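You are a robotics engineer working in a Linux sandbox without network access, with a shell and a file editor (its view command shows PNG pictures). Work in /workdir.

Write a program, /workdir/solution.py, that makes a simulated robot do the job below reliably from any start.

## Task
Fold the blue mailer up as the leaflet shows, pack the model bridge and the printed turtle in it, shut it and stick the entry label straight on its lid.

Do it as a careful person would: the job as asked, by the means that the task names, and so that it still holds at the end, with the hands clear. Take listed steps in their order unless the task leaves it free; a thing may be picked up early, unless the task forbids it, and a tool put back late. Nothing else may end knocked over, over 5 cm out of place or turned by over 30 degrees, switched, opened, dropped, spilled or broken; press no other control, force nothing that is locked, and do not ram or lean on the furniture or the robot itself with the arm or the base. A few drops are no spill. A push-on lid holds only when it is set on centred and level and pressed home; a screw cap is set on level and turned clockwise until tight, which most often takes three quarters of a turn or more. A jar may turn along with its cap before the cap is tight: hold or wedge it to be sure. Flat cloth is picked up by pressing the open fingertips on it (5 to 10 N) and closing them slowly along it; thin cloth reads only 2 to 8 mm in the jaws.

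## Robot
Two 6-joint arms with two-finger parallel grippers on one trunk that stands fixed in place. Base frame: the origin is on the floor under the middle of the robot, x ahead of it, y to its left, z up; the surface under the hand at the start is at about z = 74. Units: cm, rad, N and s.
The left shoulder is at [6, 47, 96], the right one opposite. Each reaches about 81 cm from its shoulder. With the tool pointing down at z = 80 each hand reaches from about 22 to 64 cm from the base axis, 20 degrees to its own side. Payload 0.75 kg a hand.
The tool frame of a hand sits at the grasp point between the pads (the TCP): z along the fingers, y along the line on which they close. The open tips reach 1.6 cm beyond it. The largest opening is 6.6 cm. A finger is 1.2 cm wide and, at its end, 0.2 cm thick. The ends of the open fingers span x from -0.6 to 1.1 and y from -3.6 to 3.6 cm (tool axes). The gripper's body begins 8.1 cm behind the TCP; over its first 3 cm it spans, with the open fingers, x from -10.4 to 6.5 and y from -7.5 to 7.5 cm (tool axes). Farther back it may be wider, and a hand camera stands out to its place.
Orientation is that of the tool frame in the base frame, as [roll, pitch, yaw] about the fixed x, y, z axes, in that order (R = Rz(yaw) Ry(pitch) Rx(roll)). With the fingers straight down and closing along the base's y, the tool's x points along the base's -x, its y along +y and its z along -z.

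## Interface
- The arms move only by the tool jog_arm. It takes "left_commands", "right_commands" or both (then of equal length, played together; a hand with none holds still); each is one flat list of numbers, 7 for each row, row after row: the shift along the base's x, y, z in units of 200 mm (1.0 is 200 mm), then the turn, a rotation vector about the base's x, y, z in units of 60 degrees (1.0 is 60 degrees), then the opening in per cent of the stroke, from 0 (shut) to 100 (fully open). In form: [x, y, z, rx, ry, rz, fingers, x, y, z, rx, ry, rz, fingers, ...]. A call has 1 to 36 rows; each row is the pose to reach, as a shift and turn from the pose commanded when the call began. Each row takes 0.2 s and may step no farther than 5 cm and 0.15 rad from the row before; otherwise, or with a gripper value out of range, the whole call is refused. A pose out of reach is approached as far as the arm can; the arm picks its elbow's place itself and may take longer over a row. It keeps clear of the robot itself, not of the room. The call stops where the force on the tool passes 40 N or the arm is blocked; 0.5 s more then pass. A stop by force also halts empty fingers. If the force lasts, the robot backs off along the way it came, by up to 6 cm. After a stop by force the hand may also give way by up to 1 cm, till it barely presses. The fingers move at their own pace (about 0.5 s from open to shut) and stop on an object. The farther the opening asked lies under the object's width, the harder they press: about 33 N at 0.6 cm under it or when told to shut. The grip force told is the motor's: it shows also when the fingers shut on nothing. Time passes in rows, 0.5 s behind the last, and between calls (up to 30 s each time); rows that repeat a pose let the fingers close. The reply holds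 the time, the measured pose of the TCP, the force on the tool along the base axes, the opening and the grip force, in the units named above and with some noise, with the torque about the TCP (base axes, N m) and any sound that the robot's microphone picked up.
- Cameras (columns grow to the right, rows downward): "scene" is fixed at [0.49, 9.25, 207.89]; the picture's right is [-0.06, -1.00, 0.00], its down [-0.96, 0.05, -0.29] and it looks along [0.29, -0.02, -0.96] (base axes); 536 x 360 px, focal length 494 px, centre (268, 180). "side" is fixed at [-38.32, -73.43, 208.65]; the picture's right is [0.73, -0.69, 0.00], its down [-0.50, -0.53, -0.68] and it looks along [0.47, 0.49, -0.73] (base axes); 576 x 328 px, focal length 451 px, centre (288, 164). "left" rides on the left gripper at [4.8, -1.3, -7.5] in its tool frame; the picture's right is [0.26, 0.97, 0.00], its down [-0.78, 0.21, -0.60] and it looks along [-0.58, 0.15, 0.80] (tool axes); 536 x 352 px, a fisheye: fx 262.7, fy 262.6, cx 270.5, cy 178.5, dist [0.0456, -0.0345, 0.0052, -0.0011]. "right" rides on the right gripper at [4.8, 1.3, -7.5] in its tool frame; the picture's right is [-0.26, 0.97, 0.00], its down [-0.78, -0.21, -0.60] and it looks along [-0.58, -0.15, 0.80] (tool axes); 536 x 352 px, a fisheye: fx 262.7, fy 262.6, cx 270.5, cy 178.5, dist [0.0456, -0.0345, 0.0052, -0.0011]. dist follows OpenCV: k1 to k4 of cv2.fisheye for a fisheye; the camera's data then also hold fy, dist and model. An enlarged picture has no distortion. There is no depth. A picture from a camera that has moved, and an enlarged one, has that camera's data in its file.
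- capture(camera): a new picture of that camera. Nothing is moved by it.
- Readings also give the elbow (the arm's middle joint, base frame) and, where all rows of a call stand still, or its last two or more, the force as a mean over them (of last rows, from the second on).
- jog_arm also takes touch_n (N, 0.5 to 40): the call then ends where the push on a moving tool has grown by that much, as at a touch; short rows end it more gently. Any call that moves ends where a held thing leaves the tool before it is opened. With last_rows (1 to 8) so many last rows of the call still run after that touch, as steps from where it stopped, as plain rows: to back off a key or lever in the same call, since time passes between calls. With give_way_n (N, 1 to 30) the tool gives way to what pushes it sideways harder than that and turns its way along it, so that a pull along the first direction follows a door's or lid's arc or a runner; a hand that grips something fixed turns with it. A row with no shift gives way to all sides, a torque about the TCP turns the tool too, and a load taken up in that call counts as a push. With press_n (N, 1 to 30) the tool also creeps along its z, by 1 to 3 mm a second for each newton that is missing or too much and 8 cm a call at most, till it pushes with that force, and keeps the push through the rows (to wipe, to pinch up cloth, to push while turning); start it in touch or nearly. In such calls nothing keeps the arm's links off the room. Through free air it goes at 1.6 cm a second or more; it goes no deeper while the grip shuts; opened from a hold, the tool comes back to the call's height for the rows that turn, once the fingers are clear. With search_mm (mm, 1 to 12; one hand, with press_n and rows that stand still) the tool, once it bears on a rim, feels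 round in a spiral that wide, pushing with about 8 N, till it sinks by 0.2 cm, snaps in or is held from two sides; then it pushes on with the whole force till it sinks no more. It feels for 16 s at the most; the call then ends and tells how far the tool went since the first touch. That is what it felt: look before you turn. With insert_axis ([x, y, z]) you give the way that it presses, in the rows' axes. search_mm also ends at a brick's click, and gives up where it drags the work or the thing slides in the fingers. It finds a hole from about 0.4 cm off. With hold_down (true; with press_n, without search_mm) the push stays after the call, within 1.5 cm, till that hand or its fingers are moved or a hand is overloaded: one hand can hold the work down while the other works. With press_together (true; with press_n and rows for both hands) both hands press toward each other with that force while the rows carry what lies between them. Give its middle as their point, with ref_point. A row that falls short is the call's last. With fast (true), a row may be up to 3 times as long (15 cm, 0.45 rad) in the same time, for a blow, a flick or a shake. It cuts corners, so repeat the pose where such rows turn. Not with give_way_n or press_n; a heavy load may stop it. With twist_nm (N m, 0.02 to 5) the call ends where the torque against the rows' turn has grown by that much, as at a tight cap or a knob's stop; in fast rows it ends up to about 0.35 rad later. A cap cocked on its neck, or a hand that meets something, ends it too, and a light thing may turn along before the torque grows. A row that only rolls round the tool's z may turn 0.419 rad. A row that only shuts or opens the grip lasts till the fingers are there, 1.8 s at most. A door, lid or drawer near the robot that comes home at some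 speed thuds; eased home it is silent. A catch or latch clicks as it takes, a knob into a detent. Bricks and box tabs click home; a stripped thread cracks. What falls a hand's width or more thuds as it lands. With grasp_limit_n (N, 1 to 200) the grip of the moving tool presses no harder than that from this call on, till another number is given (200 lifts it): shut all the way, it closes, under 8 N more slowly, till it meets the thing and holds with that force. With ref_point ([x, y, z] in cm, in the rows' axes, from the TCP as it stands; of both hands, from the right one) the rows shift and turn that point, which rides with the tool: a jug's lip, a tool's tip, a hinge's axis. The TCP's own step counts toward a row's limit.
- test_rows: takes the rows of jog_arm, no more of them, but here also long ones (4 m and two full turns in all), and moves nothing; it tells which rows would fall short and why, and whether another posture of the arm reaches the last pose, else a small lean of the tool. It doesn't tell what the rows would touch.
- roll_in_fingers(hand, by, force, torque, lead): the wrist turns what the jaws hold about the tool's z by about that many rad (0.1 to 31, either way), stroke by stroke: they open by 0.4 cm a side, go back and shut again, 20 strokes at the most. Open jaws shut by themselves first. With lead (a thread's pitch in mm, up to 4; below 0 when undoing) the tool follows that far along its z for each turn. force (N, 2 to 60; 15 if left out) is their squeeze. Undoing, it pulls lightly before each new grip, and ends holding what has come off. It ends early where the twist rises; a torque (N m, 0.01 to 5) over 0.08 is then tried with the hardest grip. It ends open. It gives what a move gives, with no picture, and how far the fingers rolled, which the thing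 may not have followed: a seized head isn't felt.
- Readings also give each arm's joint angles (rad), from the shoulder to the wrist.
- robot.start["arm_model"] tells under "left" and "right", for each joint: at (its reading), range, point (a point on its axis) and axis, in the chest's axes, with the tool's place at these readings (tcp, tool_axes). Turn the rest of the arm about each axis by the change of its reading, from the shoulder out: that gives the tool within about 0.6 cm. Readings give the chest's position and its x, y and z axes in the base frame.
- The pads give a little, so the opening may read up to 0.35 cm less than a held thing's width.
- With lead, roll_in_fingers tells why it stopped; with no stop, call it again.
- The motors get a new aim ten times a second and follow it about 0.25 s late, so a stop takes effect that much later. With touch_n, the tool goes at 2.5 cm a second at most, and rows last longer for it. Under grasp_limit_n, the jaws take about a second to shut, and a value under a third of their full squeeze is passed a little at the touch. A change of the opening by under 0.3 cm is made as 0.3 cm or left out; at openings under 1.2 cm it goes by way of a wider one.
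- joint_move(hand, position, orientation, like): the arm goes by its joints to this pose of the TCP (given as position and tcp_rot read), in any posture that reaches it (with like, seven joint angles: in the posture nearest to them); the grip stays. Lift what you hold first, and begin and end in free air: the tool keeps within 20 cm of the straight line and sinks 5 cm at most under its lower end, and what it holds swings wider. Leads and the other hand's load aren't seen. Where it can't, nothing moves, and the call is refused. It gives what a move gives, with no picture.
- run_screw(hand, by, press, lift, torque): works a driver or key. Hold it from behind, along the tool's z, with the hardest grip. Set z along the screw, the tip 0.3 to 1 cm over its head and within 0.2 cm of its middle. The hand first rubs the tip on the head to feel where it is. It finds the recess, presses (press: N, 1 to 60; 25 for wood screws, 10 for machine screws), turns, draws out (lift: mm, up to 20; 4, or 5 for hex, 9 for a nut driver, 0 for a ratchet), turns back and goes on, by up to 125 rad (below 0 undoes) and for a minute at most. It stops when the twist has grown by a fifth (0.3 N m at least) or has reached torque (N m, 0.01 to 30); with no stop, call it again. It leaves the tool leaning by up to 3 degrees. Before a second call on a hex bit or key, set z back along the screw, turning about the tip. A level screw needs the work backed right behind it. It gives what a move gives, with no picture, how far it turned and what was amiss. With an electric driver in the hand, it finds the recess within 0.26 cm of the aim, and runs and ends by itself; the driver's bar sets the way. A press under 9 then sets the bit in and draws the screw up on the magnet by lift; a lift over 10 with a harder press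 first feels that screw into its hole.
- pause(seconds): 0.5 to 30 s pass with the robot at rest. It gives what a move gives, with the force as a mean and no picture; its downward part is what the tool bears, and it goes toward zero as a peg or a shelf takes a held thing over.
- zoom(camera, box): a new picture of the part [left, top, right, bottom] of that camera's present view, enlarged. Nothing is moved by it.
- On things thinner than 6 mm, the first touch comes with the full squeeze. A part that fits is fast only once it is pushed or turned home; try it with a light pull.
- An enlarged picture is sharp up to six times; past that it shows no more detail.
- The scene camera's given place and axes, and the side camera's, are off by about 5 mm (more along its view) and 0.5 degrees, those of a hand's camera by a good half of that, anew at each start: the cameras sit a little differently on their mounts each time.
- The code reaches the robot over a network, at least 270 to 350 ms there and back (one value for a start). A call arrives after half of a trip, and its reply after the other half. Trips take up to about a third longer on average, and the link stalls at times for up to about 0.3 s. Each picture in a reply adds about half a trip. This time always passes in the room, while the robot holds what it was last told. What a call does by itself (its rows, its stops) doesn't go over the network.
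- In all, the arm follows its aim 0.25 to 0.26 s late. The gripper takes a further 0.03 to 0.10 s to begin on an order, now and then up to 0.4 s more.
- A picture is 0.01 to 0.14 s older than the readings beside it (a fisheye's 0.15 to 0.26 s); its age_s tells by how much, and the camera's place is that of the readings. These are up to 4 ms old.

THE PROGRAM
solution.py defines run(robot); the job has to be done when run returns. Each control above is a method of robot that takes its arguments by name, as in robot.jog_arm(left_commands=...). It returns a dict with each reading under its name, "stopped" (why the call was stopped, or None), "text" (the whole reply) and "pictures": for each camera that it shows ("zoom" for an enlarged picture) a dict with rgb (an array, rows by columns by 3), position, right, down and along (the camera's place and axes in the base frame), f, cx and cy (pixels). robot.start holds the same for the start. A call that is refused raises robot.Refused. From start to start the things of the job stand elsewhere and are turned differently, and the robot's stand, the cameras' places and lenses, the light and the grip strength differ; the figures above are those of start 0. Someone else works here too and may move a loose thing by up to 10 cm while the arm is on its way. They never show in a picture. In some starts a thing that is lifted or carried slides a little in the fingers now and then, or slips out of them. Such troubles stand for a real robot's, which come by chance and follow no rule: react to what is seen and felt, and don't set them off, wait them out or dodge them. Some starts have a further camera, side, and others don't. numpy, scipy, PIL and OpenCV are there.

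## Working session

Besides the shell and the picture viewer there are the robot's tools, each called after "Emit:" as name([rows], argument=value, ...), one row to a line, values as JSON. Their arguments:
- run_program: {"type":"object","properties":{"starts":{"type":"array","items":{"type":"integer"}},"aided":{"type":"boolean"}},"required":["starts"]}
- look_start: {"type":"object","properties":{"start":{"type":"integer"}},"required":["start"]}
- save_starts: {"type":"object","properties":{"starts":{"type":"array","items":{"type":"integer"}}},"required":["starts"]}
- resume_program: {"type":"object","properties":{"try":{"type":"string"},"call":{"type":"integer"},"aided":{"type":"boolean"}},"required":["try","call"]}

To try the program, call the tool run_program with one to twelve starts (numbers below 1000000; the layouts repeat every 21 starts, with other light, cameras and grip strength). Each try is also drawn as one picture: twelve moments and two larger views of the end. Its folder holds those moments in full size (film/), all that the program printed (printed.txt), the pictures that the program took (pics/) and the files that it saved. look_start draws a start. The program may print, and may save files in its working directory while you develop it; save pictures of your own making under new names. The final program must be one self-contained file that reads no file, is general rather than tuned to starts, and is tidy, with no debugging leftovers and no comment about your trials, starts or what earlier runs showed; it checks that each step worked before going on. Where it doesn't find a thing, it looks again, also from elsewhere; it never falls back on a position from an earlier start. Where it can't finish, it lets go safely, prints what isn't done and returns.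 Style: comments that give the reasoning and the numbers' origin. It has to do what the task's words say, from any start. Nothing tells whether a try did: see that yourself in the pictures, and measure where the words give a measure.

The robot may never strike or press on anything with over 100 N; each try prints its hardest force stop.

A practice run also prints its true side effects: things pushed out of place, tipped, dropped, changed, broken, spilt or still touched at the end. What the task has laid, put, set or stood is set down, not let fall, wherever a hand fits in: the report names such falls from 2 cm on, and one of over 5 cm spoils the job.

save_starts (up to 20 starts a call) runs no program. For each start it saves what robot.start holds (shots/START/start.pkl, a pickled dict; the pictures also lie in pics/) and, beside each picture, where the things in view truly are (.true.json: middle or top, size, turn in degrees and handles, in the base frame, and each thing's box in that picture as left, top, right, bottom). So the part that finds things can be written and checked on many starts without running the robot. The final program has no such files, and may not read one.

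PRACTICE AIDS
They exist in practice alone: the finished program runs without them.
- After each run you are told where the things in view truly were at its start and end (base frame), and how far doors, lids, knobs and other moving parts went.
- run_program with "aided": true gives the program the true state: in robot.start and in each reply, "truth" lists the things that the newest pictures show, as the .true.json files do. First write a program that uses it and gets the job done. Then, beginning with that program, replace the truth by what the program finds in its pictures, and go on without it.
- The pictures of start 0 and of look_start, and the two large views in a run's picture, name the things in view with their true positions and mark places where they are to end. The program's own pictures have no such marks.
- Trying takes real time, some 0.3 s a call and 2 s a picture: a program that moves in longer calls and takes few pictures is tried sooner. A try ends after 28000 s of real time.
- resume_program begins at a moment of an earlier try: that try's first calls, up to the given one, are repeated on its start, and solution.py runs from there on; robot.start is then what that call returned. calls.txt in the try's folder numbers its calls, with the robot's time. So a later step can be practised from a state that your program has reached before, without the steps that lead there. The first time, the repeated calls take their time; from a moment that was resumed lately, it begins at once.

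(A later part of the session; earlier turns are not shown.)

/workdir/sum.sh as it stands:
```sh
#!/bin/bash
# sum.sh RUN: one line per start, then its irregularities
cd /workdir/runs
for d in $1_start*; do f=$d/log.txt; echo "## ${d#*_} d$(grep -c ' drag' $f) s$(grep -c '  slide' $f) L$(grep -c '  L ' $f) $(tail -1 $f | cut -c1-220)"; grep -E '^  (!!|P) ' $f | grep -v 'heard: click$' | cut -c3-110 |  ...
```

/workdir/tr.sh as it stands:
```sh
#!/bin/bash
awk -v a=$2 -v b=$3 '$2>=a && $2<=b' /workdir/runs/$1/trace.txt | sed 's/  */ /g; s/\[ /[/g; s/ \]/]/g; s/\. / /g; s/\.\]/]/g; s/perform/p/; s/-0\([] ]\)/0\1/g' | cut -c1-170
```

Emit:
run_program(starts=[53,43,45,47,51,55,57,58,59,60,61,62], aided=true)

```text
start 53: the program ran to its end; ended at 1315 s after 584 calls; force stops 0; side effects: none; picture: runs/106_start53/film.png
truly, at the start (base frame, cm): blue mailer middle [42.2, 7.8, 74.1], turned 46.0 degrees; model bridge middle [53.2, 36.8, 74.9], turned 54.0 degrees; blue mailer inside top [41.9, 8.1, 74.3], turned 46.0 degrees; printed turtle middle [62.5, 12.3, 74.8], turned -155.0 degrees; entry label middle [47.5, -19.5, 81.5], turned -125.0 degrees; blue mailer right lid wing middle [38.3, 25.1, 74.1], turned to 0.0 degrees (shut 90.0, open 0.0); blue mailer right back ear middle [44.2, 20.5, 74.1], turned to 0.0 degrees (shut 90.0, open 0.0); blue mailer left inner wall middle [29.8, -5.2, 74.1], turned to 0.0 degrees (shut 90.0, open 0.0); blue mailer left wall top middle [31.9, -2.9, 74.1], turned to -0.0 degrees (shut 90.0, open 0.0); blue mailer left front ear middle [40.3, -4.8, 74.1], turned to -0.0 degrees (shut 90.0, open 0.0); blue mailer left outer wall middle [34.1, -0.6, 74.1], turned to -0.0 degrees (shut 90.0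, open 0.0); blue mailer lid middle [31.5, 18.1, 74.1], turned to -0.0 degrees (shut 90.0, open 0.0); blue mailer right wall top middle [52.6, 18.6, 74.1], turned to -0.0 degrees (shut 90.0, open 0.0); blue mailer tuck flap middle [26.5, 22.9, 74.1], turned to -0.0 degrees (shut 90.0, open 0.0); blue mailer right inner wall middle [54.7, 20.8, 74.1], turned to -0.0 degrees (shut 90.0, open 0.0); blue mailer right outer wall middle [50.3, 16.3, 74.1], turned to -0.0 degrees (shut 90.0, open 0.0)
truly, at the end (base frame, cm): blue mailer middle [39.9, -1.7, 74.1], turned -103.0 degrees; model bridge middle [40.5, 1.0, 75.2], turned -102.0 degrees; blue mailer inside top [40.2, -1.8, 74.3], turned -103.0 degrees; printed turtle middle [40.2, -5.3, 75.1], turned -14.0 degrees; entry label middle [39.6, -3.5, 79.8], turned -104.0 degrees; label feeder middle [51.4, -22.2, 77.7], turned -125.0 degrees; blue mailer right wall top middle [38.0, -10.0, 79.8], turned to 90.9 degrees (shut 90.0, open 0.0)
truly, parts that move: blue mailer right lid wing turns from 90 (shut) to 0 (open) degrees: 0 at the start, -8.2 to 150.3 on the way, 89.4 at the end; blue mailer right back ear turns from 90 (shut) to 0 (open) degrees: 0 at the start, -77 to 164.9 on the way, 89.4 at the end; blue mailer left inner wall turns from 90 (shut) to 0 (open) degrees: 0 at the start, 0 to 109.3 on the way, 85.6 at the end; blue mailer left wall top turns from 90 (shut) to 0 (open) degrees: -0 at the start, -0.1 to 97.9 on the way, 93.7 at the end; blue mailer left front ear turns from 90 (shut) to 0 (open) degrees: -0 at the start, -14.4 to 162.8 on the way, 89.4 at the end; blue mailer left outer wall turns from 90 (shut) to 0 (open) degrees: -0 at the start, -0 to 90.5 on the way, 89.5 at the end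; blue mailer lid turns from 90 (shut) to 0 (open) degrees: -0 at the start, -100 to 91.5 on the way, 91.5 at the end; blue mailer right wall top turns from 90 (shut) to 0 (open) degrees: -0 at the start, -0.2 to 93.9 on the way, 90.9 at the end

start 43: the program ran to its end; ended at 1288 s after 569 calls; force stops 0; side effects: none; picture: runs/106_start43/film.png
truly, at the start (base frame, cm): blue mailer middle [43.6, 2.9, 74.1], turned 15.0 degrees; model bridge middle [54.3, 33.3, 74.9], turned -18.0 degrees; blue mailer inside top [43.5, 3.3, 74.3], turned 15.0 degrees; printed turtle middle [37.1, 40.2, 74.8], turned -168.0 degrees; entry label middle [49.6, -11.8, 81.5], turned -110.0 degrees; blue mailer tuck flap middle [38.1, 24.1, 74.1], turned to -0.0 degrees (shut 90.0, open 0.0); blue mailer right lid wing middle [49.3, 19.7, 74.1], turned to 0.0 degrees (shut 90.0, open 0.0); blue mailer lid middle [39.9, 17.3, 74.1], turned to -0.0 degrees (shut 90.0, open 0.0); blue mailer left inner wall middle [26.2, -1.6, 74.1], turned to -0.0 degrees (shut 90.0, open 0.0); blue mailer left wall top middle [29.2, -0.8, 74.1], turned to -0.0 degrees (shut 90.0, open 0.0); blue mailer left outer wall middle [32.3, 0.0, 74.1], turned to -0.0 degrees (shut 90.0, open 0.0); blue mailer left front ear middle [35.3, -6.8, 74.1], turned to -0.0 degrees (shut 90.0, open 0.0); blue mailer right back ear middle [51.9, 12.7, 74.1], turned to 0.0 degrees (shut 90.0, open 0.0); blue mailer left back ear middle [31.6, 7.4, 74.1], turned to 0.0 degrees (shut 90.0, open 0.0); blue mailer left lid wing middle [30.5, 14.8, 74.1], turned to 0.0 degrees (shut 90.0, open 0.0); blue mailer back wall middle [41.7, 10.2, 74.1], turned to -0.0 degrees (shut 90.0, open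 0.0)
truly, at the end (base frame, cm): blue mailer middle [37.0, 0.3, 74.1], turned -95.0 degrees; model bridge middle [37.4, 3.0, 75.2], turned 84.0 degrees; blue mailer inside top [37.4, 0.3, 74.3], turned -95.0 degrees; printed turtle middle [36.3, -3.4, 75.1], turned 173.0 degrees; entry label middle [36.5, -1.5, 79.8], turned -95.0 degrees
truly, parts that move: blue mailer tuck flap turns from 90 (shut) to 0 (open) degrees: -0 at the start, -0.1 to 125 on the way, 88 at the end; blue mailer right lid wing turns from 90 (shut) to 0 (open) degrees: 0 at the start, -6.5 to 151 on the way, 88.9 at the end; blue mailer lid turns from 90 (shut) to 0 (open) degrees: -0 at the start, -97.4 to 91.5 on the way, 91.5 at the end; blue mailer left inner wall turns from 90 (shut) to 0 (open) degrees: -0 at the start, -0 to 132.5 on the way, 89 at the end; blue mailer left wall top turns from 90 (shut) to 0 (open) degrees: -0 at the start, -0.2 to 92 on the way, 90.2 at the end; blue mailer left outer wall turns from 90 (shut) to 0 (open) degrees: -0 at the start, -0.1 to 90.5 on the way, 89.5 at the end; blue mailer left front ear turns from 90 (shut) to 0 (open) degrees: -0 at the start, -10 to 158.7 on the way, 89.4 at the end; blue mailer right back ear turns from 90 (shut) to 0 (open) degrees: 0 at the start, -75.9 to 164.2 on the way, 89.4 at the end

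start 45: the program ran to its end; ended at 1367 s after 617 calls; force stops 0; side effects: none; picture: runs/106_start45/film.png
truly, at the start (base frame, cm): blue mailer middle [35.5, 7.8, 74.1], turned -142.0 degrees; model bridge middle [29.6, 33.8, 74.9], turned -147.0 degrees; blue mailer inside top [35.7, 7.5, 74.3], turned -142.0 degrees; printed turtle middle [44.0, 40.8, 74.8], turned 110.0 degrees; entry label middle [37.4, -26.1, 81.5], turned -115.0 degrees; blue mailer left front ear middle [39.1, 20.1, 74.1], turned to -0.0 degrees (shut 90.0, open 0.0); blue mailer right outer wall middle [26.3, 0.5, 74.1], turned to -0.0 degrees (shut 90.0, open 0.0); blue mailer right back ear middle [31.8, -4.5, 74.1], turned to 0.0 degrees (shut 90.0, open 0.0); blue mailer right wall top middle [23.8, -1.5, 74.1], turned to -0.0 degrees (shut 90.0, open 0.0); blue mailer right inner wall middle [21.4, -3.4, 74.1], turned to -0.0 degrees (shut 90.0, open 0.0); blue mailer right front ear middle [22.7, 7.0, 74.1], turned to -0.0 degrees (shut 90.0, open 0.0); blue mailer right lid wing middle [37.0, -9.9, 74.1], turned to 0.0 degrees (shut 90.0, open 0.0); blue mailer front wall middle [30.8, 13.6, 74.1], turned to 0.0 degrees (shut 90.0, open 0.0); blue mailer back wall middle [40.1, 1.9, 74.1], turned to -0.0 degrees (shut 90.0, open 0.0); blue mailer left wall top middle [47.1, 17.0, 74.1], turned to -0.0 degrees (shut 90.0, open 0.0); blue mailer left inner wall middle [49.5, 19.0, 74.1], turned to -0.0 degrees (shut 90.0, open 0.0)
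truly, at the end (base frame, cm): blue mailer middle [38.6, -2.7, 74.1], turned -96.0 degrees; model bridge middle [39.1, 0.0, 75.2], turned -95.0 degrees; blue mailer inside top [39.0, -2.7, 74.3], turned -96.0 degrees; printed turtle middle [38.1, -6.3, 75.1], turned 173.0 degrees; entry label middle [38.1, -4.4, 79.8], turned -96.0 degrees; label feeder middle [41.7, -28.2, 77.7], turned -115.0 degrees; blue mailer right wall top middle [37.7, -11.2, 79.8], turned to 91.2 degrees (shut 90.0, open 0.0); blue mailer right outer wall middle [37.7, -11.5, 77.0], turned to 89.5 degrees (shut 90.0, open 0.0); blue mailer right front ear middle [35.0, -10.9, 76.9], turned to 89.4 degrees (shut 90.0, open 0.0)
truly, parts that move: blue mailer left front ear turns from 90 (shut) to 0 (open) degrees: -0 at the start, -27.8 to 159.1 on the way, 89.4 at the end; blue mailer right outer wall turns from 90 (shut) to 0 (open) degrees: -0 at the start, -0 to 90.5 on the way, 89.5 at the end; blue mailer right back ear turns from 90 (shut) to 0 (open) degrees: 0 at the start, -77.3 to 157.4 on the way, 89.4 at the end; blue mailer right wall top turns from 90 (shut) to 0 (open) degrees: -0 at the start, -0.1 to 92.8 on the way, 91.2 at the end; blue mailer right inner wall turns from 90 (shut) to 0 (open) degrees: -0 at the start, -0 to 110.8 on the way, 88.1 at the end; blue mailer right front ear turns from 90 (shut) to 0 (open) degrees: -0 at the start, -27.8 to 156 on the way, 89.4 at the end; blue mailer right lid wing turns from 90 (shut) to 0 (open) degrees: 0 at the start, -6.5 to 149.5 on the way, 88.9 at the end; blue mailer front wall turns from 90 (shut) to 0 (open) degrees: 0 at the start, 0 to 148.5 on the way, 89.1 at the end

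start 47: the program ran to its end; ended at 1719 s after 737 calls; force stops 0; side effects: none; picture: runs/106_start47/film.png
truly, at the start (base frame, cm): blue mailer middle [38.4, 15.2, 74.1], turned 102.0 degrees; model bridge middle [47.6, 39.3, 74.9], turned 4.0 degrees; blue mailer inside top [38.0, 15.1, 74.3], turned 102.0 degrees; printed turtle middle [21.9, 32.7, 74.8], turned -99.0 degrees; entry label middle [43.3, -12.6, 81.5], turned -79.0 degrees; blue mailer left lid wing middle [25.8, 2.6, 74.1], turned to 0.0 degrees (shut 90.0, open 0.0); blue mailer left back ear middle [33.3, 3.4, 74.1], turned to 0.0 degrees (shut 90.0, open 0.0); blue mailer lid middle [23.8, 12.1, 74.1], turned to -0.0 degrees (shut 90.0, open 0.0); blue mailer left outer wall middle [40.7, 3.7, 74.1], turned to -0.0 degrees (shut 90.0, open 0.0); blue mailer left wall top middle [41.4, 0.6, 74.1], turned to -0.0 degrees (shut 90.0, open 0.0); blue mailer back wall middle [31.0, 13.6, 74.1], turned to -0.0 degrees (shut 90.0, open 0.0); blue mailer left inner wall middle [42.0, -2.4, 74.1], turned to -0.0 degrees (shut 90.0, open 0.0); blue mailer tuck flap middle [17.0, 10.7, 74.1], turned to -0.0 degrees (shut 90.0, open 0.0); label feeder middle [48.0, -11.6, 77.7], turned -79.0 degrees; blue mailer left front ear middle [47.7, 6.4, 74.1], turned to -0.0 degrees (shut 90.0, open 0.0); blue mailer right lid wing middle [21.9, 21.7, 74.1], turned to 0.0 degrees (shut 90.0, open 0.0)
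truly, at the end (base frame, cm): blue mailer middle [38.4, 4.2, 74.1], turned -109.0 degrees; model bridge middle [39.4, 6.7, 75.2], turned 73.0 degrees; blue mailer inside top [38.7, 4.1, 74.3], turned -109.0 degrees; printed turtle middle [38.4, 0.5, 75.1], turned -20.0 degrees; entry label middle [37.9, 2.6, 79.8], turned -109.0 degrees; blue mailer left front ear middle [38.5, 13.2, 76.9], turned to 89.4 degrees (shut 90.0, open 0.0); blue mailer left wall top middle [41.1, 12.3, 79.9], turned to 89.8 degrees (shut 90.0, open 0.0); blue mailer left outer wall middle [41.2, 12.6, 77.0], turned to 89.5 degrees (shut 90.0, open 0.0)
truly, parts that move: blue mailer left lid wing turns from 90 (shut) to 0 (open) degrees: 0 at the start, 0 to 149.6 on the way, 88.9 at the end; blue mailer left back ear turns from 90 (shut) to 0 (open) degrees: 0 at the start, -77.8 to 154.5 on the way, 89.4 at the end; blue mailer lid turns from 90 (shut) to 0 (open) degrees: -0 at the start, -98.7 to 91.5 on the way, 91.5 at the end; blue mailer left outer wall turns from 90 (shut) to 0 (open) degrees: -0 at the start, -0.1 to 90.5 on the way, 89.5 at the end; blue mailer left wall top turns from 90 (shut) to 0 (open) degrees: -0 at the start, -0.2 to 91.9 on the way, 89.8 at the end; blue mailer back wall turns from 90 (shut) to 0 (open) degrees: -0 at the start, -0.1 to 160.8 on the way, 91.3 at the end; blue mailer left inner wall turns from 90 (shut) to 0 (open) degrees: -0 at the start, -0 to 133 on the way, 89.5 at the end; blue mailer tuck flap turns from 90 (shut) to 0 (open) degrees: -0 at the start, -0 to 124 on the way, 88 at the end

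start 51: the program ran to its end; ended at 1195 s after 543 calls; force stops 0; side effects: none; picture: runs/106_start51/film.png
truly, at the start (base frame, cm): blue mailer middle [30.5, -18.1, 74.1], turned -100.0 degrees; model bridge middle [42.2, 13.6, 74.9], turned -140.0 degrees; blue mailer inside top [30.9, -18.1, 74.3], turned -100.0 degrees; printed turtle middle [24.5, 15.7, 74.8], turned -97.0 degrees; entry label middle [45.0, -37.3, 81.5], turned -105.0 degrees; label feeder middle [49.7, -38.5, 77.7], turned -105.0 degrees; blue mailer right lid wing middle [43.5, -30.2, 74.1], turned to 0.0 degrees (shut 90.0, open 0.0); blue mailer left inner wall middle [33.5, -0.3, 74.1], turned to -0.0 degrees (shut 90.0, open 0.0); blue mailer right back ear middle [36.0, -29.6, 74.1], turned to 0.0 degrees (shut 90.0, open 0.0); blue mailer left wall top middle [33.0, -3.4, 74.1], turned to -0.0 degrees (shut 90.0, open 0.0); blue mailer left outer wall middle [32.5, -6.5, 74.1], turned to -0.0 degrees (shut 90.0, open 0.0); blue mailer right inner wall middle [27.5, -35.8, 74.1], turned to -0.0 degrees (shut 90.0, open 0.0); blue mailer right wall top middle [28.0, -32.7, 74.1], turned to -0.0 degrees (shut 90.0, open 0.0); blue mailer left back ear middle [39.5, -8.9, 74.1], turned to 0.0 degrees (shut 90.0, open 0.0); blue mailer right outer wall middle [28.5, -29.6, 74.1], turned to -0.0 degrees (shut 90.0, open 0.0); blue mailer left front ear middle [25.0, -6.5, 74.1], turned to -0.0 degrees (shut 90.0, open 0.0)
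truly, at the end (base frame, cm): blue mailer middle [39.4, -2.6, 74.1], turned -94.0 degrees; model bridge middle [39.7, 0.2, 75.2], turned 86.0 degrees; blue mailer inside top [39.8, -2.6, 74.3], turned -94.0 degrees; printed turtle middle [39.7, -6.2, 75.1], turned -5.0 degrees; entry label middle [39.1, -4.6, 79.8], turned -95.0 degrees; label feeder middle [49.7, -38.5, 77.7], turned -105.0 degrees; blue mailer right wall top middle [38.8, -11.1, 79.8], turned to 90.9 degrees (shut 90.0, open 0.0); blue mailer right front ear middle [36.1, -10.9, 76.9], turned to 89.4 degrees (shut 90.0, open 0.0); blue mailer right outer wall middle [38.8, -11.4, 77.0], turned to 89.5 degrees (shut 90.0, open 0.0)
truly, parts that move: blue mailer right lid wing turns from 90 (shut) to 0 (open) degrees: 0 at the start, -7.1 to 152.8 on the way, 89.9 at the end; blue mailer left inner wall turns from 90 (shut) to 0 (open) degrees: -0 at the start, -0 to 109.7 on the way, 85.9 at the end; blue mailer right back ear turns from 90 (shut) to 0 (open) degrees: 0 at the start, -69.7 to 159.1 on the way, 89.4 at the end; blue mailer left wall top turns from 90 (shut) to 0 (open) degrees: -0 at the start, -0.1 to 96.1 on the way, 93.4 at the end; blue mailer left outer wall turns from 90 (shut) to 0 (open) degrees: -0 at the start, -0 to 90.4 on the way, 89.5 at the end; blue mailer right inner wall turns from 90 (shut) to 0 (open) degrees: -0 at the start, -0 to 111 on the way, 88.4 at the end; blue mailer right wall top turns from 90 (shut) to 0 (open) degrees: -0 at the start, -0.2 to 92.4 on the way, 90.9 at the end; blue mailer left back ear turns from 90 (shut) to 0 (open) degrees: 0 at the start, -69.7 to 156.3 on the way, 89.4 at the end

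start 55: the program ran to its end; ended at 1140 s after 506 calls; force stops 0; side effects: none; picture: runs/106_start55/film.png
truly, at the start (base frame, cm): blue mailer middle [29.8, -9.0, 74.1], turned -75.0 degrees; model bridge middle [44.5, 15.3, 74.9], turned 132.0 degrees; blue mailer inside top [30.2, -8.9, 74.3], turned -75.0 degrees; printed turtle middle [46.8, 26.4, 74.8], turned -13.0 degrees; entry label middle [47.8, -35.9, 81.5], turned -108.0 degrees; blue mailer left back ear middle [34.2, 3.0, 74.1], turned to 0.0 degrees (shut 90.0, open 0.0); blue mailer left inner wall middle [25.2, 8.3, 74.1], turned to -0.0 degrees (shut 90.0, open 0.0); blue mailer left wall top middle [26.0, 5.4, 74.1], turned to -0.0 degrees (shut 90.0, open 0.0); blue mailer left lid wing middle [41.7, 4.2, 74.1], turned to 0.0 degrees (shut 90.0, open 0.0); blue mailer left outer wall middle [26.8, 2.3, 74.1], turned to -0.0 degrees (shut 90.0, open 0.0); blue mailer left front ear middle [20.0, -0.8, 74.1], turned to -0.0 degrees (shut 90.0, open 0.0); blue mailer back wall middle [37.1, -7.1, 74.1], turned to -0.0 degrees (shut 90.0, open 0.0); blue mailer lid middle [44.2, -5.2, 74.1], turned to -0.0 degrees (shut 90.0, open 0.0); blue mailer tuck flap middle [50.9, -3.4, 74.1], turned to -0.0 degrees (shut 90.0, open 0.0); blue mailer right outer wall middle [32.8, -20.3, 74.1], turned to -0.0 degrees (shut 90.0, open 0.0); blue mailer right wall top middle [33.7, -23.4, 74.1], turned to -0.0 degrees (shut 90.0, open 0.0)
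truly, at the end (base frame, cm): blue mailer middle [38.2, -5.8, 74.1], turned -90.0 degrees; model bridge middle [38.6, -2.8, 75.2], turned -90.0 degrees; blue mailer inside top [38.6, -5.8, 74.3], turned -90.0 degrees; printed turtle middle [38.0, -9.3, 75.1], turned -180.0 degrees; entry label middle [37.9, -7.9, 79.9], turned -90.0 degrees; label feeder middle [52.4, -37.4, 77.7], turned -108.0 degrees; blue mailer right wall top middle [38.2, -14.3, 79.8], turned to 93.1 degrees (shut 90.0, open 0.0); blue mailer right front ear middle [35.5, -14.3, 76.9], turned to 89.4 degrees (shut 90.0, open 0.0); blue mailer right outer wall middle [38.2, -14.7, 77.0], turned to 89.5 degrees (shut 90.0, open 0.0); blue mailer right inner wall middle [38.2, -13.9, 77.0], turned to 86.2 degrees (shut 90.0, open 0.0); blue mailer right lid wing middle [38.3, -13.5, 77.6], turned to 89.5 degrees (shut 90.0, open 0.0); blue mailer right back ear middle [40.7, -14.3, 76.8], turned to 89.4 degrees (shut 90.0, open 0.0)
truly, parts that move: blue mailer left back ear turns from 90 (shut) to 0 (open) degrees: 0 at the start, -77.2 to 159.5 on the way, 89.4 at the end; blue mailer left inner wall turns from 90 (shut) to 0 (open) degrees: -0 at the start, -0 to 133.8 on the way, 88.4 at the end; blue mailer left wall top turns from 90 (shut) to 0 (open) degrees: -0 at the start, -0.1 to 92.1 on the way, 90.9 at the end; blue mailer left lid wing turns from 90 (shut) to 0 (open) degrees: 0 at the start, 0 to 152.1 on the way, 90.5 at the end; blue mailer left outer wall turns from 90 (shut) to 0 (open) degrees: -0 at the start, -0.1 to 90.6 on the way, 89.5 at the end; blue mailer left front ear turns from 90 (shut) to 0 (open) degrees: -0 at the start, -27.8 to 157.9 on the way, 89.4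 at the end; blue mailer back wall turns from 90 (shut) to 0 (open) degrees: -0 at the start, -0 to 160.6 on the way, 91.3 at the end; blue mailer lid turns from 90 (shut) to 0 (open) degrees: -0 at the start, -97.6 to 91.5 on the way, 91.5 at the end

start 57: the program ran to its end; ended at 1322 s after 575 calls; force stops 0; side effects: none; picture: runs/106_start57/film.png
truly, at the start (base frame, cm): blue mailer middle [31.4, 3.0, 74.1], turned -90.0 degrees; model bridge middle [40.3, 29.0, 74.9], turned 64.0 degrees; blue mailer inside top [31.8, 3.0, 74.3], turned -90.0 degrees; printed turtle middle [52.0, 28.6, 74.8], turned -155.0 degrees; entry label middle [45.5, -19.0, 81.5], turned -125.0 degrees; blue mailer right outer wall middle [31.5, -8.7, 74.1], turned to -0.0 degrees (shut 90.0, open 0.0); blue mailer right wall top middle [31.5, -11.9, 74.1], turned to -0.0 degrees (shut 90.0, open 0.0); blue mailer right inner wall middle [31.5, -15.0, 74.1], turned to -0.0 degrees (shut 90.0, open 0.0); blue mailer right back ear middle [38.8, -7.4, 74.1], turned to 0.0 degrees (shut 90.0, open 0.0); blue mailer right front ear middle [24.1, -7.6, 74.1], turned to -0.0 degrees (shut 90.0, open 0.0); blue mailer right lid wing middle [46.3, -6.6, 74.1], turned to 0.0 degrees (shut 90.0, open 0.0); blue mailer back wall middle [38.9, 3.1, 74.1], turned to -0.0 degrees (shut 90.0, open 0.0); label feeder middle [49.4, -21.8, 77.7], turned -125.0 degrees; blue mailer front wall middle [23.9, 2.9, 74.1], turned to 0.0 degrees (shut 90.0, open 0.0); blue mailer left inner wall middle [31.2, 21.0, 74.1], turned to -0.0 degrees (shut 90.0, open 0.0); blue mailer left wall top middle [31.3, 17.9, 74.1], turned to -0.0 degrees (shut 90.0, open 0.0)
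truly, at the end (base frame, cm): blue mailer middle [40.2, -1.8, 74.1], turned -102.0 degrees; model bridge middle [41.1, 0.6, 75.2], turned 78.0 degrees; blue mailer inside top [40.6, -1.9, 74.3], turned -102.0 degrees; printed turtle middle [40.2, -5.6, 75.1], turned -13.0 degrees; entry label middle [39.7, -3.7, 79.8], turned -101.0 degrees; label feeder middle [49.4, -21.8, 77.7], turned -125.0 degrees
truly, parts that move: blue mailer right outer wall turns from 90 (shut) to 0 (open) degrees: -0 at the start, -0 to 90.5 on the way, 89.5 at the end; blue mailer right wall top turns from 90 (shut) to 0 (open) degrees: -0 at the start, -0.2 to 93.2 on the way, 91.1 at the end; blue mailer right inner wall turns from 90 (shut) to 0 (open) degrees: -0 at the start, -0 to 110.2 on the way, 88.2 at the end; blue mailer right back ear turns from 90 (shut) to 0 (open) degrees: 0 at the start, -76.5 to 161.8 on the way, 89.4 at the end; blue mailer right front ear turns from 90 (shut) to 0 (open) degrees: -0 at the start, -10.4 to 155.4 on the way, 89.4 at the end; blue mailer right lid wing turns from 90 (shut) to 0 (open) degrees: 0 at the start, -5.2 to 148.5 on the way, 88.9 at the end; blue mailer back wall turns from 90 (shut) to 0 (open) degrees: -0 at the start, -0 to 160.8 on the way, 91.3 at the end; blue mailer front wall turns from 90 (shut) to 0 (open) degrees: 0 at the start, 0 to 141.5 on the way, 89.1 at the end

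start 58: the program ran to its end; ended at 1137 s after 509 calls; force stops 0; side effects: none; picture: runs/106_start58/film.png
truly, at the start (base frame, cm): blue mailer middle [33.4, -4.8, 74.1], turned -92.0 degrees; model bridge middle [43.3, 13.5, 74.9], turned -117.0 degrees; blue mailer inside top [33.8, -4.9, 74.3], turned -92.0 degrees; printed turtle middle [46.2, 24.2, 74.8], turned -172.0 degrees; entry label middle [45.3, -29.4, 81.5], turned -119.0 degrees; blue mailer right back ear middle [40.4, -15.6, 74.1], turned to 0.0 degrees (shut 90.0, open 0.0); blue mailer right outer wall middle [33.1, -16.5, 74.1], turned to -0.0 degrees (shut 90.0, open 0.0); blue mailer right wall top middle [33.0, -19.7, 74.1], turned to -0.0 degrees (shut 90.0, open 0.0); blue mailer right inner wall middle [32.9, -22.8, 74.1], turned to -0.0 degrees (shut 90.0, open 0.0); blue mailer right lid wing middle [47.9, -15.1, 74.1], turned to 0.0 degrees (shut 90.0, open 0.0); blue mailer back wall middle [40.9, -5.1, 74.1], turned to -0.0 degrees (shut 90.0, open 0.0); blue mailer right front ear middle [25.8, -15.1, 74.1], turned to -0.0 degrees (shut 90.0, open 0.0); label feeder middle [49.4, -31.8, 77.7], turned -119.0 degrees; blue mailer lid middle [48.3, -5.3, 74.1], turned to -0.0 degrees (shut 90.0, open 0.0); blue mailer front wall middle [26.0, -4.6, 74.1], turned to 0.0 degrees (shut 90.0, open 0.0); blue mailer tuck flap middle [55.2, -5.5, 74.1], turned to -0.0 degrees (shut 90.0, open 0.0)
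truly, at the end (base frame, cm): blue mailer middle [38.5, -4.5, 74.1], turned -92.0 degrees; model bridge middle [39.1, -1.9, 75.2], turned 88.0 degrees; blue mailer inside top [38.9, -4.5, 74.3], turned -92.0 degrees; printed turtle middle [38.3, -8.1, 75.1], turned 176.0 degrees; entry label middle [38.4, -6.4, 79.8], turned -92.0 degrees; label feeder middle [49.4, -31.8, 77.7], turned -119.0 degrees; blue mailer right wall top middle [38.2, -13.0, 79.8], turned to 91.3 degrees (shut 90.0, open 0.0); blue mailer right front ear middle [35.5, -12.9, 76.9], turned to 89.4 degrees (shut 90.0, open 0.0); blue mailer right outer wall middle [38.2, -13.3, 77.0], turned to 89.5 degrees (shut 90.0, open 0.0); blue mailer right inner wall middle [38.2, -12.6, 77.1], turned to 87.9 degrees (shut 90.0, open 0.0); blue mailer right lid wing middle [38.4, -12.1, 77.6], turned to 90.5 degrees (shut 90.0, open 0.0); blue mailer right back ear middle [40.8, -13.1, 76.8], turned to 89.4 degrees (shut 90.0, open 0.0)
truly, parts that move: blue mailer right back ear turns from 90 (shut) to 0 (open) degrees: 0 at the start, -77 to 159.1 on the way, 89.4 at the end; blue mailer right outer wall turns from 90 (shut) to 0 (open) degrees: -0 at the start, -0 to 90.4 on the way, 89.5 at the end; blue mailer right wall top turns from 90 (shut) to 0 (open) degrees: -0 at the start, -0.1 to 92.8 on the way, 91.3 at the end; blue mailer right inner wall turns from 90 (shut) to 0 (open) degrees: -0 at the start, -0 to 110.7 on the way, 87.9 at the end; blue mailer right lid wing turns from 90 (shut) to 0 (open) degrees: 0 at the start, -6.8 to 152.1 on the way, 90.5 at the end; blue mailer back wall turns from 90 (shut) to 0 (open) degrees: -0 at the start, -0 to 160.9 on the way, 91.3 at the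 end; blue mailer right front ear turns from 90 (shut) to 0 (open) degrees: -0 at the start, -27.8 to 157.8 on the way, 89.4 at the end; blue mailer lid turns from 90 (shut) to 0 (open) degrees: -0 at the start, -99.3 to 91.5 on the way, 91.5 at the end

start 59: the program ran to its end; ended at 1156 s after 501 calls; force stops 0; side effects: none; picture: runs/106_start59/film.png
truly, at the start (base frame, cm): blue mailer middle [39.4, 3.1, 74.1], turned -65.0 degrees; model bridge middle [64.3, 27.1, 74.9], turned -36.0 degrees; blue mailer inside top [39.8, 3.3, 74.3], turned -65.0 degrees; printed turtle middle [34.6, 30.2, 74.8], turned -130.0 degrees; entry label middle [54.4, -20.7, 81.5], turned -79.0 degrees; blue mailer left lid wing middle [48.8, 18.2, 74.1], turned to 0.0 degrees (shut 90.0, open 0.0); blue mailer left back ear middle [41.7, 15.7, 74.1], turned to 0.0 degrees (shut 90.0, open 0.0); blue mailer right front ear middle [37.2, -9.5, 74.1], turned to -0.0 degrees (shut 90.0, open 0.0); blue mailer left inner wall middle [31.9, 19.4, 74.1], turned to -0.0 degrees (shut 90.0, open 0.0); blue mailer left wall top middle [33.2, 16.6, 74.1], turned to -0.0 degrees (shut 90.0, open 0.0); blue mailer left outer wall middle [34.5, 13.7, 74.1], turned to -0.0 degrees (shut 90.0, open 0.0); blue mailer front wall middle [32.6, 0.0, 74.1], turned to 0.0 degrees (shut 90.0, open 0.0); blue mailer right outer wall middle [44.3, -7.5, 74.1], turned to -0.0 degrees (shut 90.0, open 0.0); blue mailer right wall top middle [45.7, -10.4, 74.1], turned to -0.0 degrees (shut 90.0, open 0.0); blue mailer right inner wall middle [47.0, -13.2, 74.1], turned to -0.0 degrees (shut 90.0, open 0.0); blue mailer lid middle [52.9, 9.4, 74.1], turned to -0.0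 degrees (shut 90.0, open 0.0)
truly, at the end (base frame, cm): blue mailer middle [38.6, -0.9, 74.1], turned -102.0 degrees; model bridge middle [39.1, 1.8, 75.2], turned -101.0 degrees; blue mailer inside top [38.9, -1.0, 74.3], turned -102.0 degrees; printed turtle middle [37.5, -4.4, 75.1], turned 167.0 degrees; entry label middle [38.1, -2.8, 79.8], turned -101.0 degrees
truly, parts that move: blue mailer left lid wing turns from 90 (shut) to 0 (open) degrees: 0 at the start, 0 to 151.9 on the way, 90.4 at the end; blue mailer left back ear turns from 90 (shut) to 0 (open) degrees: 0 at the start, -78.1 to 156.8 on the way, 89.4 at the end; blue mailer right front ear turns from 90 (shut) to 0 (open) degrees: -0 at the start, -18.4 to 153.5 on the way, 89.4 at the end; blue mailer left inner wall turns from 90 (shut) to 0 (open) degrees: -0 at the start, -0 to 110.9 on the way, 87.1 at the end; blue mailer left wall top turns from 90 (shut) to 0 (open) degrees: -0 at the start, -0.1 to 97.1 on the way, 92.1 at the end; blue mailer left outer wall turns from 90 (shut) to 0 (open) degrees: -0 at the start, -0 to 90.4 on the way, 89.5 at the end; blue mailer front wall turns from 90 (shut) to 0 (open) degrees: 0 at the start, 0 to 144.8 on the way, 89.1 at the end; blue mailer right outer wall turns from 90 (shut) to 0 (open) degrees: -0 at the start, -0 to 90.4 on the way, 89.5 at the end

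start 60: the program ran to its end; ended at 1219 s after 530 calls; force stops 0; side effects: none; picture: runs/106_start60/film.png
truly, at the start (base frame, cm): blue mailer middle [39.8, 17.8, 74.1], turned -107.0 degrees; model bridge middle [55.5, 33.5, 74.9], turned -151.0 degrees; blue mailer inside top [40.2, 17.7, 74.3], turned -107.0 degrees; printed turtle middle [40.5, 44.3, 74.8], turned -52.0 degrees; entry label middle [46.5, -22.7, 81.5], turned -66.0 degrees; blue mailer right inner wall middle [34.5, 0.6, 74.1], turned to -0.0 degrees (shut 90.0, open 0.0); blue mailer right wall top middle [35.5, 3.6, 74.1], turned to -0.0 degrees (shut 90.0, open 0.0); blue mailer right front ear middle [29.7, 9.9, 74.1], turned to -0.0 degrees (shut 90.0, open 0.0); blue mailer right outer wall middle [36.4, 6.6, 74.1], turned to -0.0 degrees (shut 90.0, open 0.0); blue mailer right back ear middle [43.8, 5.6, 74.1], turned to 0.0 degrees (shut 90.0, open 0.0); blue mailer left inner wall middle [45.1, 35.0, 74.1], turned to -0.0 degrees (shut 90.0, open 0.0); blue mailer front wall middle [32.7, 20.0, 74.1], turned to 0.0 degrees (shut 90.0, open 0.0); blue mailer left wall top middle [44.2, 32.0, 74.1], turned to -0.0 degrees (shut 90.0, open 0.0); blue mailer left front ear middle [35.9, 30.0, 74.1], turned to -0.0 degrees (shut 90.0, open 0.0); blue mailer left outer wall middle [43.2, 29.0, 74.1], turned to -0.0 degrees (shut 90.0, open 0.0); blue mailer right lid wing middle [51.1, 4.1, 74.1], turned to 0.0 degrees (shut 90.0, open 0.0)
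truly, at the end (base frame, cm): blue mailer middle [38.5, 0.0, 74.1], turned -100.0 degrees; model bridge middle [39.2, 2.4, 75.2], turned -100.0 degrees; blue mailer inside top [38.9, -0.1, 74.3], turned -100.0 degrees; printed turtle middle [38.8, -3.8, 75.1], turned -11.0 degrees; entry label middle [38.4, -2.1, 79.8], turned -100.0 degrees; label feeder middle [50.8, -20.8, 77.7], turned -66.0 degrees
truly, parts that move: blue mailer right inner wall turns from 90 (shut) to 0 (open) degrees: -0 at the start, -0 to 106.6 on the way, 87.9 at the end; blue mailer right wall top turns from 90 (shut) to 0 (open) degrees: -0 at the start, -2.3 to 92.6 on the way, 91.4 at the end; blue mailer right front ear turns from 90 (shut) to 0 (open) degrees: -0 at the start, -13.7 to 153 on the way, 89.4 at the end; blue mailer right outer wall turns from 90 (shut) to 0 (open) degrees: -0 at the start, -0 to 90.5 on the way, 89.5 at the end; blue mailer right back ear turns from 90 (shut) to 0 (open) degrees: 0 at the start, -76.5 to 163.4 on the way, 89.4 at the end; blue mailer left inner wall turns from 90 (shut) to 0 (open) degrees: -0 at the start, -0 to 132.8 on the way, 88.3 at the end; blue mailer front wall turns from 90 (shut) to 0 (open) degrees: 0 at the start, 0 to 143 on the way, 89.2 at the end; blue mailer left wall top turns from 90 (shut) to 0 (open) degrees: -0 at the start, -0.1 to 92.6 on the way, 91 at the end

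start 61: the program ran to its end; ended at 1180 s after 528 calls; force stops 0; side effects: none; picture: runs/106_start61/film.png
truly, at the start (base frame, cm): blue mailer middle [36.9, 4.8, 74.1], turned -91.0 degrees; model bridge middle [38.9, 35.0, 74.9], turned 71.0 degrees; blue mailer inside top [37.3, 4.8, 74.3], turned -91.0 degrees; printed turtle middle [52.4, 36.6, 74.8], turned 14.0 degrees; entry label middle [50.8, -24.1, 81.5], turned -113.0 degrees; blue mailer right front ear middle [29.3, -5.5, 74.1], turned to -0.0 degrees (shut 90.0, open 0.0); blue mailer left inner wall middle [37.2, 22.8, 74.1], turned to -0.0 degrees (shut 90.0, open 0.0); blue mailer right outer wall middle [36.7, -6.9, 74.1], turned to -0.0 degrees (shut 90.0, open 0.0); blue mailer right wall top middle [36.6, -10.1, 74.1], turned to -0.0 degrees (shut 90.0, open 0.0); blue mailer front wall middle [29.4, 5.0, 74.1], turned to 0.0 degrees (shut 90.0, open 0.0); blue mailer left wall top middle [37.2, 19.7, 74.1], turned to -0.0 degrees (shut 90.0, open 0.0); blue mailer right inner wall middle [36.5, -13.2, 74.1], turned to -0.0 degrees (shut 90.0, open 0.0); blue mailer left outer wall middle [37.1, 16.5, 74.1], turned to -0.0 degrees (shut 90.0, open 0.0); blue mailer right back ear middle [44.0, -5.8, 74.1], turned to 0.0 degrees (shut 90.0, open 0.0); blue mailer left back ear middle [44.4, 15.2, 74.1], turned to 0.0 degrees (shut 90.0, open 0.0); blue mailer left front ear middle [29.8, 15.5, 74.1], turned to -0.0 degrees (shut 90.0, open 0.0)
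truly, at the end (base frame, cm): blue mailer middle [37.5, -4.6, 74.1], turned -92.0 degrees; model bridge middle [38.2, -1.5, 75.2], turned -91.0 degrees; blue mailer inside top [37.9, -4.6, 74.3], turned -92.0 degrees; printed turtle middle [38.5, -8.5, 75.1], turned -1.0 degrees; entry label middle [37.3, -6.3, 79.8], turned -92.0 degrees; blue mailer right wall top middle [37.2, -13.1, 79.9], turned to 89.0 degrees (shut 90.0, open 0.0); label feeder middle [55.2, -25.9, 77.7], turned -113.0 degrees; blue mailer right front ear middle [34.5, -13.0, 76.9], turned to 89.4 degrees (shut 90.0, open 0.0); blue mailer right outer wall middle [37.2, -13.4, 77.0], turned to 89.5 degrees (shut 90.0, open 0.0); blue mailer right inner wall middle [37.2, -12.7, 77.1], turned to 90.3 degrees (shut 90.0, open 0.0); blue mailer right lid wing middle [37.4, -12.2, 77.6], turned to 90.7 degrees (shut 90.0, open 0.0); blue mailer right back ear middle [39.8, -13.2, 76.8], turned to 89.4 degrees (shut 90.0, open 0.0)
truly, parts that move: blue mailer right front ear turns from 90 (shut) to 0 (open) degrees: -0 at the start, -16.8 to 155.8 on the way, 89.4 at the end; blue mailer left inner wall turns from 90 (shut) to 0 (open) degrees: -0 at the start, -0 to 110.8 on the way, 87.7 at the end; blue mailer right outer wall turns from 90 (shut) to 0 (open) degrees: -0 at the start, -0 to 90.5 on the way, 89.5 at the end; blue mailer right wall top turns from 90 (shut) to 0 (open) degrees: -0 at the start, -0.1 to 91 on the way, 89 at the end; blue mailer front wall turns from 90 (shut) to 0 (open) degrees: 0 at the start, 0 to 144.1 on the way, 89.2 at the end; blue mailer left wall top turns from 90 (shut) to 0 (open) degrees: -0 at the start, -0.1 to 98.7 on the way, 91.6 at the end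; blue mailer right inner wall turns from 90 (shut) to 0 (open) degrees: -0 at the start, -0 to 130.8 on the way, 90.3 at the end; blue mailer left outer wall turns from 90 (shut) to 0 (open) degrees: -0 at the start, -0 to 90.4 on the way, 89.5 at the end

start 62: the program ran to its end; ended at 1135 s after 498 calls; force stops 0; side effects: none; picture: runs/106_start62/film.png
truly, at the start (base frame, cm): blue mailer middle [32.6, -7.4, 74.1], turned -93.0 degrees; model bridge middle [28.2, 28.3, 74.9], turned 95.0 degrees; blue mailer inside top [33.0, -7.4, 74.3], turned -93.0 degrees; printed turtle middle [58.2, 18.2, 74.8], turned 46.0 degrees; entry label middle [48.5, -33.5, 81.5], turned -55.0 degrees; blue mailer left inner wall middle [33.5, 10.6, 74.1], turned to -0.0 degrees (shut 90.0, open 0.0); blue mailer left wall top middle [33.4, 7.5, 74.1], turned to -0.0 degrees (shut 90.0, open 0.0); blue mailer left outer wall middle [33.2, 4.3, 74.1], turned to -0.0 degrees (shut 90.0, open 0.0); blue mailer left front ear middle [25.8, 3.5, 74.1], turned to -0.0 degrees (shut 90.0, open 0.0); blue mailer left back ear middle [40.5, 2.7, 74.1], turned to 0.0 degrees (shut 90.0, open 0.0); blue mailer left lid wing middle [47.9, 1.6, 74.1], turned to 0.0 degrees (shut 90.0, open 0.0); blue mailer right outer wall middle [32.0, -19.1, 74.1], turned to -0.0 degrees (shut 90.0, open 0.0); blue mailer front wall middle [25.2, -7.0, 74.1], turned to 0.0 degrees (shut 90.0, open 0.0); blue mailer right wall top middle [31.8, -22.3, 74.1], turned to -0.0 degrees (shut 90.0, open 0.0); blue mailer right front ear middle [24.7, -17.5, 74.1], turned to -0.0 degrees (shut 90.0, open 0.0); blue mailer back wall middle [40.1, -7.8, 74.1], turned to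 -0.0 degrees (shut 90.0, open 0.0)
truly, at the end (base frame, cm): blue mailer middle [38.9, -1.2, 74.1], turned -100.0 degrees; model bridge middle [39.5, 1.7, 75.2], turned -100.0 degrees; blue mailer inside top [39.3, -1.2, 74.3], turned -100.0 degrees; printed turtle middle [38.8, -5.0, 75.1], turned -11.0 degrees; entry label middle [38.8, -2.6, 79.8], turned -99.0 degrees; label feeder middle [52.5, -30.7, 77.7], turned -55.0 degrees
truly, parts that move: blue mailer left inner wall turns from 90 (shut) to 0 (open) degrees: -0 at the start, -0 to 133.4 on the way, 88.3 at the end; blue mailer left wall top turns from 90 (shut) to 0 (open) degrees: -0 at the start, -0.1 to 92.7 on the way, 90.9 at the end; blue mailer left outer wall turns from 90 (shut) to 0 (open) degrees: -0 at the start, -0 to 90.5 on the way, 89.5 at the end; blue mailer left front ear turns from 90 (shut) to 0 (open) degrees: -0 at the start, -27.8 to 157.3 on the way, 89.4 at the end; blue mailer left back ear turns from 90 (shut) to 0 (open) degrees: 0 at the start, -78.3 to 157.4 on the way, 89.4 at the end; blue mailer left lid wing turns from 90 (shut) to 0 (open) degrees: 0 at the start, 0 to 154.6 on the way, 92 at the end; blue mailer right outer wall turns from 90 (shut) to 0 (open) degrees: -0 at the start, -0 to 90.4 on the way, 89.5 at the end; blue mailer front wall turns from 90 (shut) to 0 (open) degrees: 0 at the start, 0 to 148.5 on the way, 89.2 at the end
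```

```bash
cd /workdir && ./sum.sh 106 6
```

```text
## start43 d3 s8 L17 == 14: call 569, 1286 s sim, 1773 real
## start45 d4 s10 L18 == 14: call 617, 1366 s sim, 1877 real
## start47 d6 s13 L18 == 14: call 737, 1717 s sim, 2325 real
!! 57 stopped in row 2 (left hand): the held thing left the tool; the commanded pose is now the measured one
P 57 Once more: the turtle is not in the fingers.
!! 614 left hand out of reach, approached as far as the arm can: row 18 (row 18: the arm would meet the robo
!! 615 left hand out of reach, approached as far as the arm can: row 1 (row 1: the arm would meet the robot'
## start51 d4 s5 L18 == 14: call 543, 1193 s sim, 1646 real
## start53 d3 s7 L17 == 14: call 584, 1313 s sim, 1765 real
!! 542 stopped in row 4 (right hand): the held thing left the tool; the commanded pose is now the measured o
## start55 d2 s6 L17 == 14: call 506, 1139 s sim, 1563 real
## start57 d2 s6 L18 == 14: call 575, 1321 s sim, 1793 real
!! 79 stopped in row 9 (left hand): the held thing left the tool; the commanded pose is now the measured one
P 79 Once more: a hand was stopped on its way.
!! 371 stopped in row 21 (left hand): the held thing left the tool; the commanded pose is now the measured o
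## start58 d2 s4 L18 == 14: call 509, 1136 s sim, 1562 real
!! 307 stopped in row 21 (left hand): the held thing left the tool; the commanded pose is now the measured o
## start59 d3 s5 L17 == 14: call 501, 1154 s sim, 1602 real
## start60 d3 s5 L18 == 14: call 530, 1217 s sim, 1683 real
!! 262 stopped in row 4 (right hand): the held thing left the tool; the commanded pose is now the measured o
## start61 d3 s7 L17 == 14: call 528, 1178 s sim, 1625 real
!! 485 stopped in row 1 (right hand): the held thing left the tool; the commanded pose is now the measured o
## start62 d2 s4 L18 == 14: call 498, 1134 s sim, 1552 real
```

```bash
cd /workdir
rm -rf bak106; cp -r src bak106; head -8 runs/106_start53/log.txt | cut -c1-120; ./tr.sh 106_start53 41 62; echo; ./tr.sh 106_start57 72 92; echo; ./tr.sh 106_start47 50 66;  ./tr.sh 106_start47 610 622; ls runs/106_start53/film
```

```text
== 0: call 40, 77 s sim, 68 real
  carried 52 turtle (46.0 46.0 0)
  carried 64 bridge (54.0 52.0 180)
  drag 106 (33.0 4.5 -95) got (34.3 5.0 -89)
  drag 117 (33.0 4.5 -95) got (33.5 4.3 -94)
  L 131 (33.6 4.3 -95) a0.98 e(0.1 0.0 -1) llw=22/24
  L 153 (34.4 4.6 -94) a0.98 e(0.1 0.1 0) fw=18/16 bw=90/92 lid=-51/-53 lbe=-49/-45 llw=24/23 rbe=-45/-44
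== 1: call 153, 354 s sim, 401 real
 m 43 f l [17.9 -11.8 3.4] e[0 0.2 0.1] F[-1 8 4] g6.6
 m 45 f l [17.7 -11.7 0.4] e[0.1 -0.2 0.2] F[0 7 3] g6.6
 m 46 f l [17.7 -11.7 0.5] e[0 -0.4 0.2] F[-1 2 2] g3.7
 m 47 f l [17.7 -11.7 2.4] e[-0.1 0 -0.1] F[1 -11 -6] g3.7
 m 49 f l [30.4 23.2 2.9] e[0.1 0 0.3] F[5 -7 -4] g3.7
 m 50 f l [30.4 23.2 0.5] e[0 0 0.2] F[-4 5 5] g3.7
 m 51 f l [30.4 23.2 0.4] e[0.2 -0.2 0.1] F[-4 6 2] g4.5
 m 52 f l [30.4 23.2 3.5] e[0.1 0 -0.1] F[3 -5 -5] g4.5
 carried 52 turtle (46.0 46.0 0)
 m 54 f l [20.1 39.7 22] e[0 0 -0.1] F[2 -4 1] g4.5
 m 56 f l [28.5 12 3.5] e[0 -0.1 0] F[-4 6 2] g4.8
 m 58 f l [28.6 12.1 0.5] e[0 0.1 -0.1] F[1 0 2] g4.8
 m 59 f l [28.6 12.1 0.5] e[0 0.2 -0.3] F[1 -1 3] g2.5
 m 60 f l [28.6 12.1 2.5] e[0.2 -0.1 0] F[0 0 -5] g2.5
 m 61 f l [40.2 21.6 3] e[0 0 0.1] F[0 -1 3] g2.5
 m 62 f l [40.2 21.6 0.5] e[-0.1 0 0.1] F[0 -1 3] g2.5
== 4: call 269, 601 s sim, 753 real
== 5: call 322, 729 s sim, 942 real

 m 72 f l [-42.6 15.3 3.5] e[-0.1 0.1 0] F[0 1 -5] g4.2
 carried 72 turtle (46.0 46.0 180)
 m 74 f l [-25.7 9.1 3.5] e[-0.1 0.1 0.1] F[-3 -4 2] g4.8
 m 76 f l [-25.9 9.1 0.5] e[0 -0.1 0] F[1 1 2] g4.8
 m 77 f l [-25.9 9.1 0.5] e[-0.1 -0.1 -0.1] F[0 0 5] g2.6
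 m 78 f l [-25.9 9.1 2.5] e[-0.1 -0.1 0] F[1 0 -5] g2.6
 !! 79 stopped in row 9 (left hand): the held thing left the tool; the commanded pose is now the measured one
 m 79 f l [-33.8 8.4 4.7] e[0 0 0] F[1 0 1] g0.1
 P 79 Once more: a hand was stopped on its way.
 m 80 f l [-46.8 -3.7 22] e[0.1 -0.1 -0.3] F[1 5 0] g0.1
 m 82 f l [-31.8 8.2 3.5] e[-0.1 0 -0.1] F[-1 -4 3] g4.8
 m 84 f l [-32.2 8 0.5] e[-0.1 0 0.1] F[0 1 2] g4.8
 m 85 f l [-32.2 8 0.5] e[-0.2 -0.1 0] F[-1 0 2] g2.6
 m 86 f l [-32.2 8 2.5] e[-0.1 0 0.1] F[0 1 -5] g2.6
 m 87 f l [-48.7 7.3 3] e[0 -0.1 0.1] F[-1 1 2] g2.6
 m 88 f l [-48.7 7.3 0.5] e[0 0 0.1] F[0 2 3] g2.6
 m 89 f l [-48.7 7.3 0.5] e[0 -0.1 -0.1] F[1 -3 1] g3.4
 m 90 f l [-48.7 7.3 3.4] e[0 0.1 -0.1] F[0 0 -5] g3.4
 carried 90 bridge (38.0 52.0 180)
 m 91 f l [-18 2.5 2.5] e[0 0.1 0] F[-2 -2 1] g1.0 | r [18 -2.5 2.5] e[-0.1 0 -0.1] F[3 -2 2] g1.1
== 7: call 402, 930 s sim, 1212 real
== 8: call 424, 981 s sim, 1258 real

 m 53 f l [21 12.2 3.5] e[-0.1 0 0.1] F[1 2 3] g6.6
 m 55 f l [21.1 12.3 0.5] e[-0.1 -0.1 0.5] F[6 4 24] g6.5
 m 56 f l [21.1 12.3 0.5] e[-0.5 -0.4 0.2] F[-2 -2 9] g3.1
 !! 57 stopped in row 2 (left hand): the held thing left the tool; the commanded pose is now the measured one
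 m 57 f l [20.9 12.1 2.5] e[0 0 0] F[0 1 0] g0.0
 P 57 Once more: the turtle is not in the fingers.
 m 58 f l [35.9 3.4 22] e[-0.2 0.1 -0.2] F[0 0 -4] g0.0
 m 60 f l [19.8 13.5 3.5] e[0.1 -0.1 0.1] F[2 2 2] g6.4
 m 62 f l [19.8 13.4 0.5] e[-0.1 0 0.1] F[2 1 3] g6.4
 m 63 f l [19.8 13.4 0.5] e[0 0 0.1] F[1 3 3] g4.4
 m 64 f l [19.8 13.4 2.4] e[0 0 0] F[-2 -4 -4] g4.4
 m 65 f l [31.9 -15.2 3] e[0.1 0.2 0] F[-1 4 3] g4.4
 m 66 f l [31.9 -15.2 0.5] e[0.1 0.1 -0.1] F[0 4 5] g4.4
== 5: call 423, 972 s sim, 1265 real
 m 610 f l [-2.5 -4.7 3.4] e[0.2 0 0.2] F[2 -1 16] g0.2
 l 612 (36.4 9.0 -78) a0.98 e(0.3 0.3 0)
 m 613 f l [-2.8 -4.6 3.4] e[0.2 0 0.3] F[1 0 18] g0.2 | r [39.3 -12 16] e[0 0 -0.1] F[-2 6 -2] g4.0
 !! 614 left hand out of reach, approached as far as the arm can: row 18 (row 18: the arm would meet the robot's body; short by 0.8 cm and
 m 614 f l [-4.1 -11.6 3.7] e[0 0 0] F[-5 -1 3] g0.2
 !! 615 left hand out of reach, approached as far as the arm can: row 1 (row 1: the arm would meet the robot's body; short by 0.7 cm and 0
 m 615 f l [-3.9 -11.6 3.7] e[0 0 0] F[-7 -1 7] g0.2
 m 616 f l [16.3 -14.2 3.4] e[0.4 1 0.4] F[-12 0 20] g0.2
 l 619 (31.2 -13.4 -99) a0.95 e(0.2 0.5 -0)
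 slide 619 (30.0 -13.5 -100) got (31.2 -13.4 -99)
 m 621 f l [-2.7 -5.7 3.4] e[0 1.1 0.3] F[-10 -5 20] g0.2 | r [18.1 4.7 16] e[0 0 -0.1] F[-3 4 -1] g4.0
 m 622 f l [-2.6 -6.7 3.7] e[1.1 0.7 1] F[7 6 -5] g0.2
00_0s.png
01_41s.png
02_85s.png
03_129s.png
04_202s.png
05_280s.png
06_451s.png
07_631s.png
08_826s.png
09_968s.png
10_1136s.png
11_1315s.png
```

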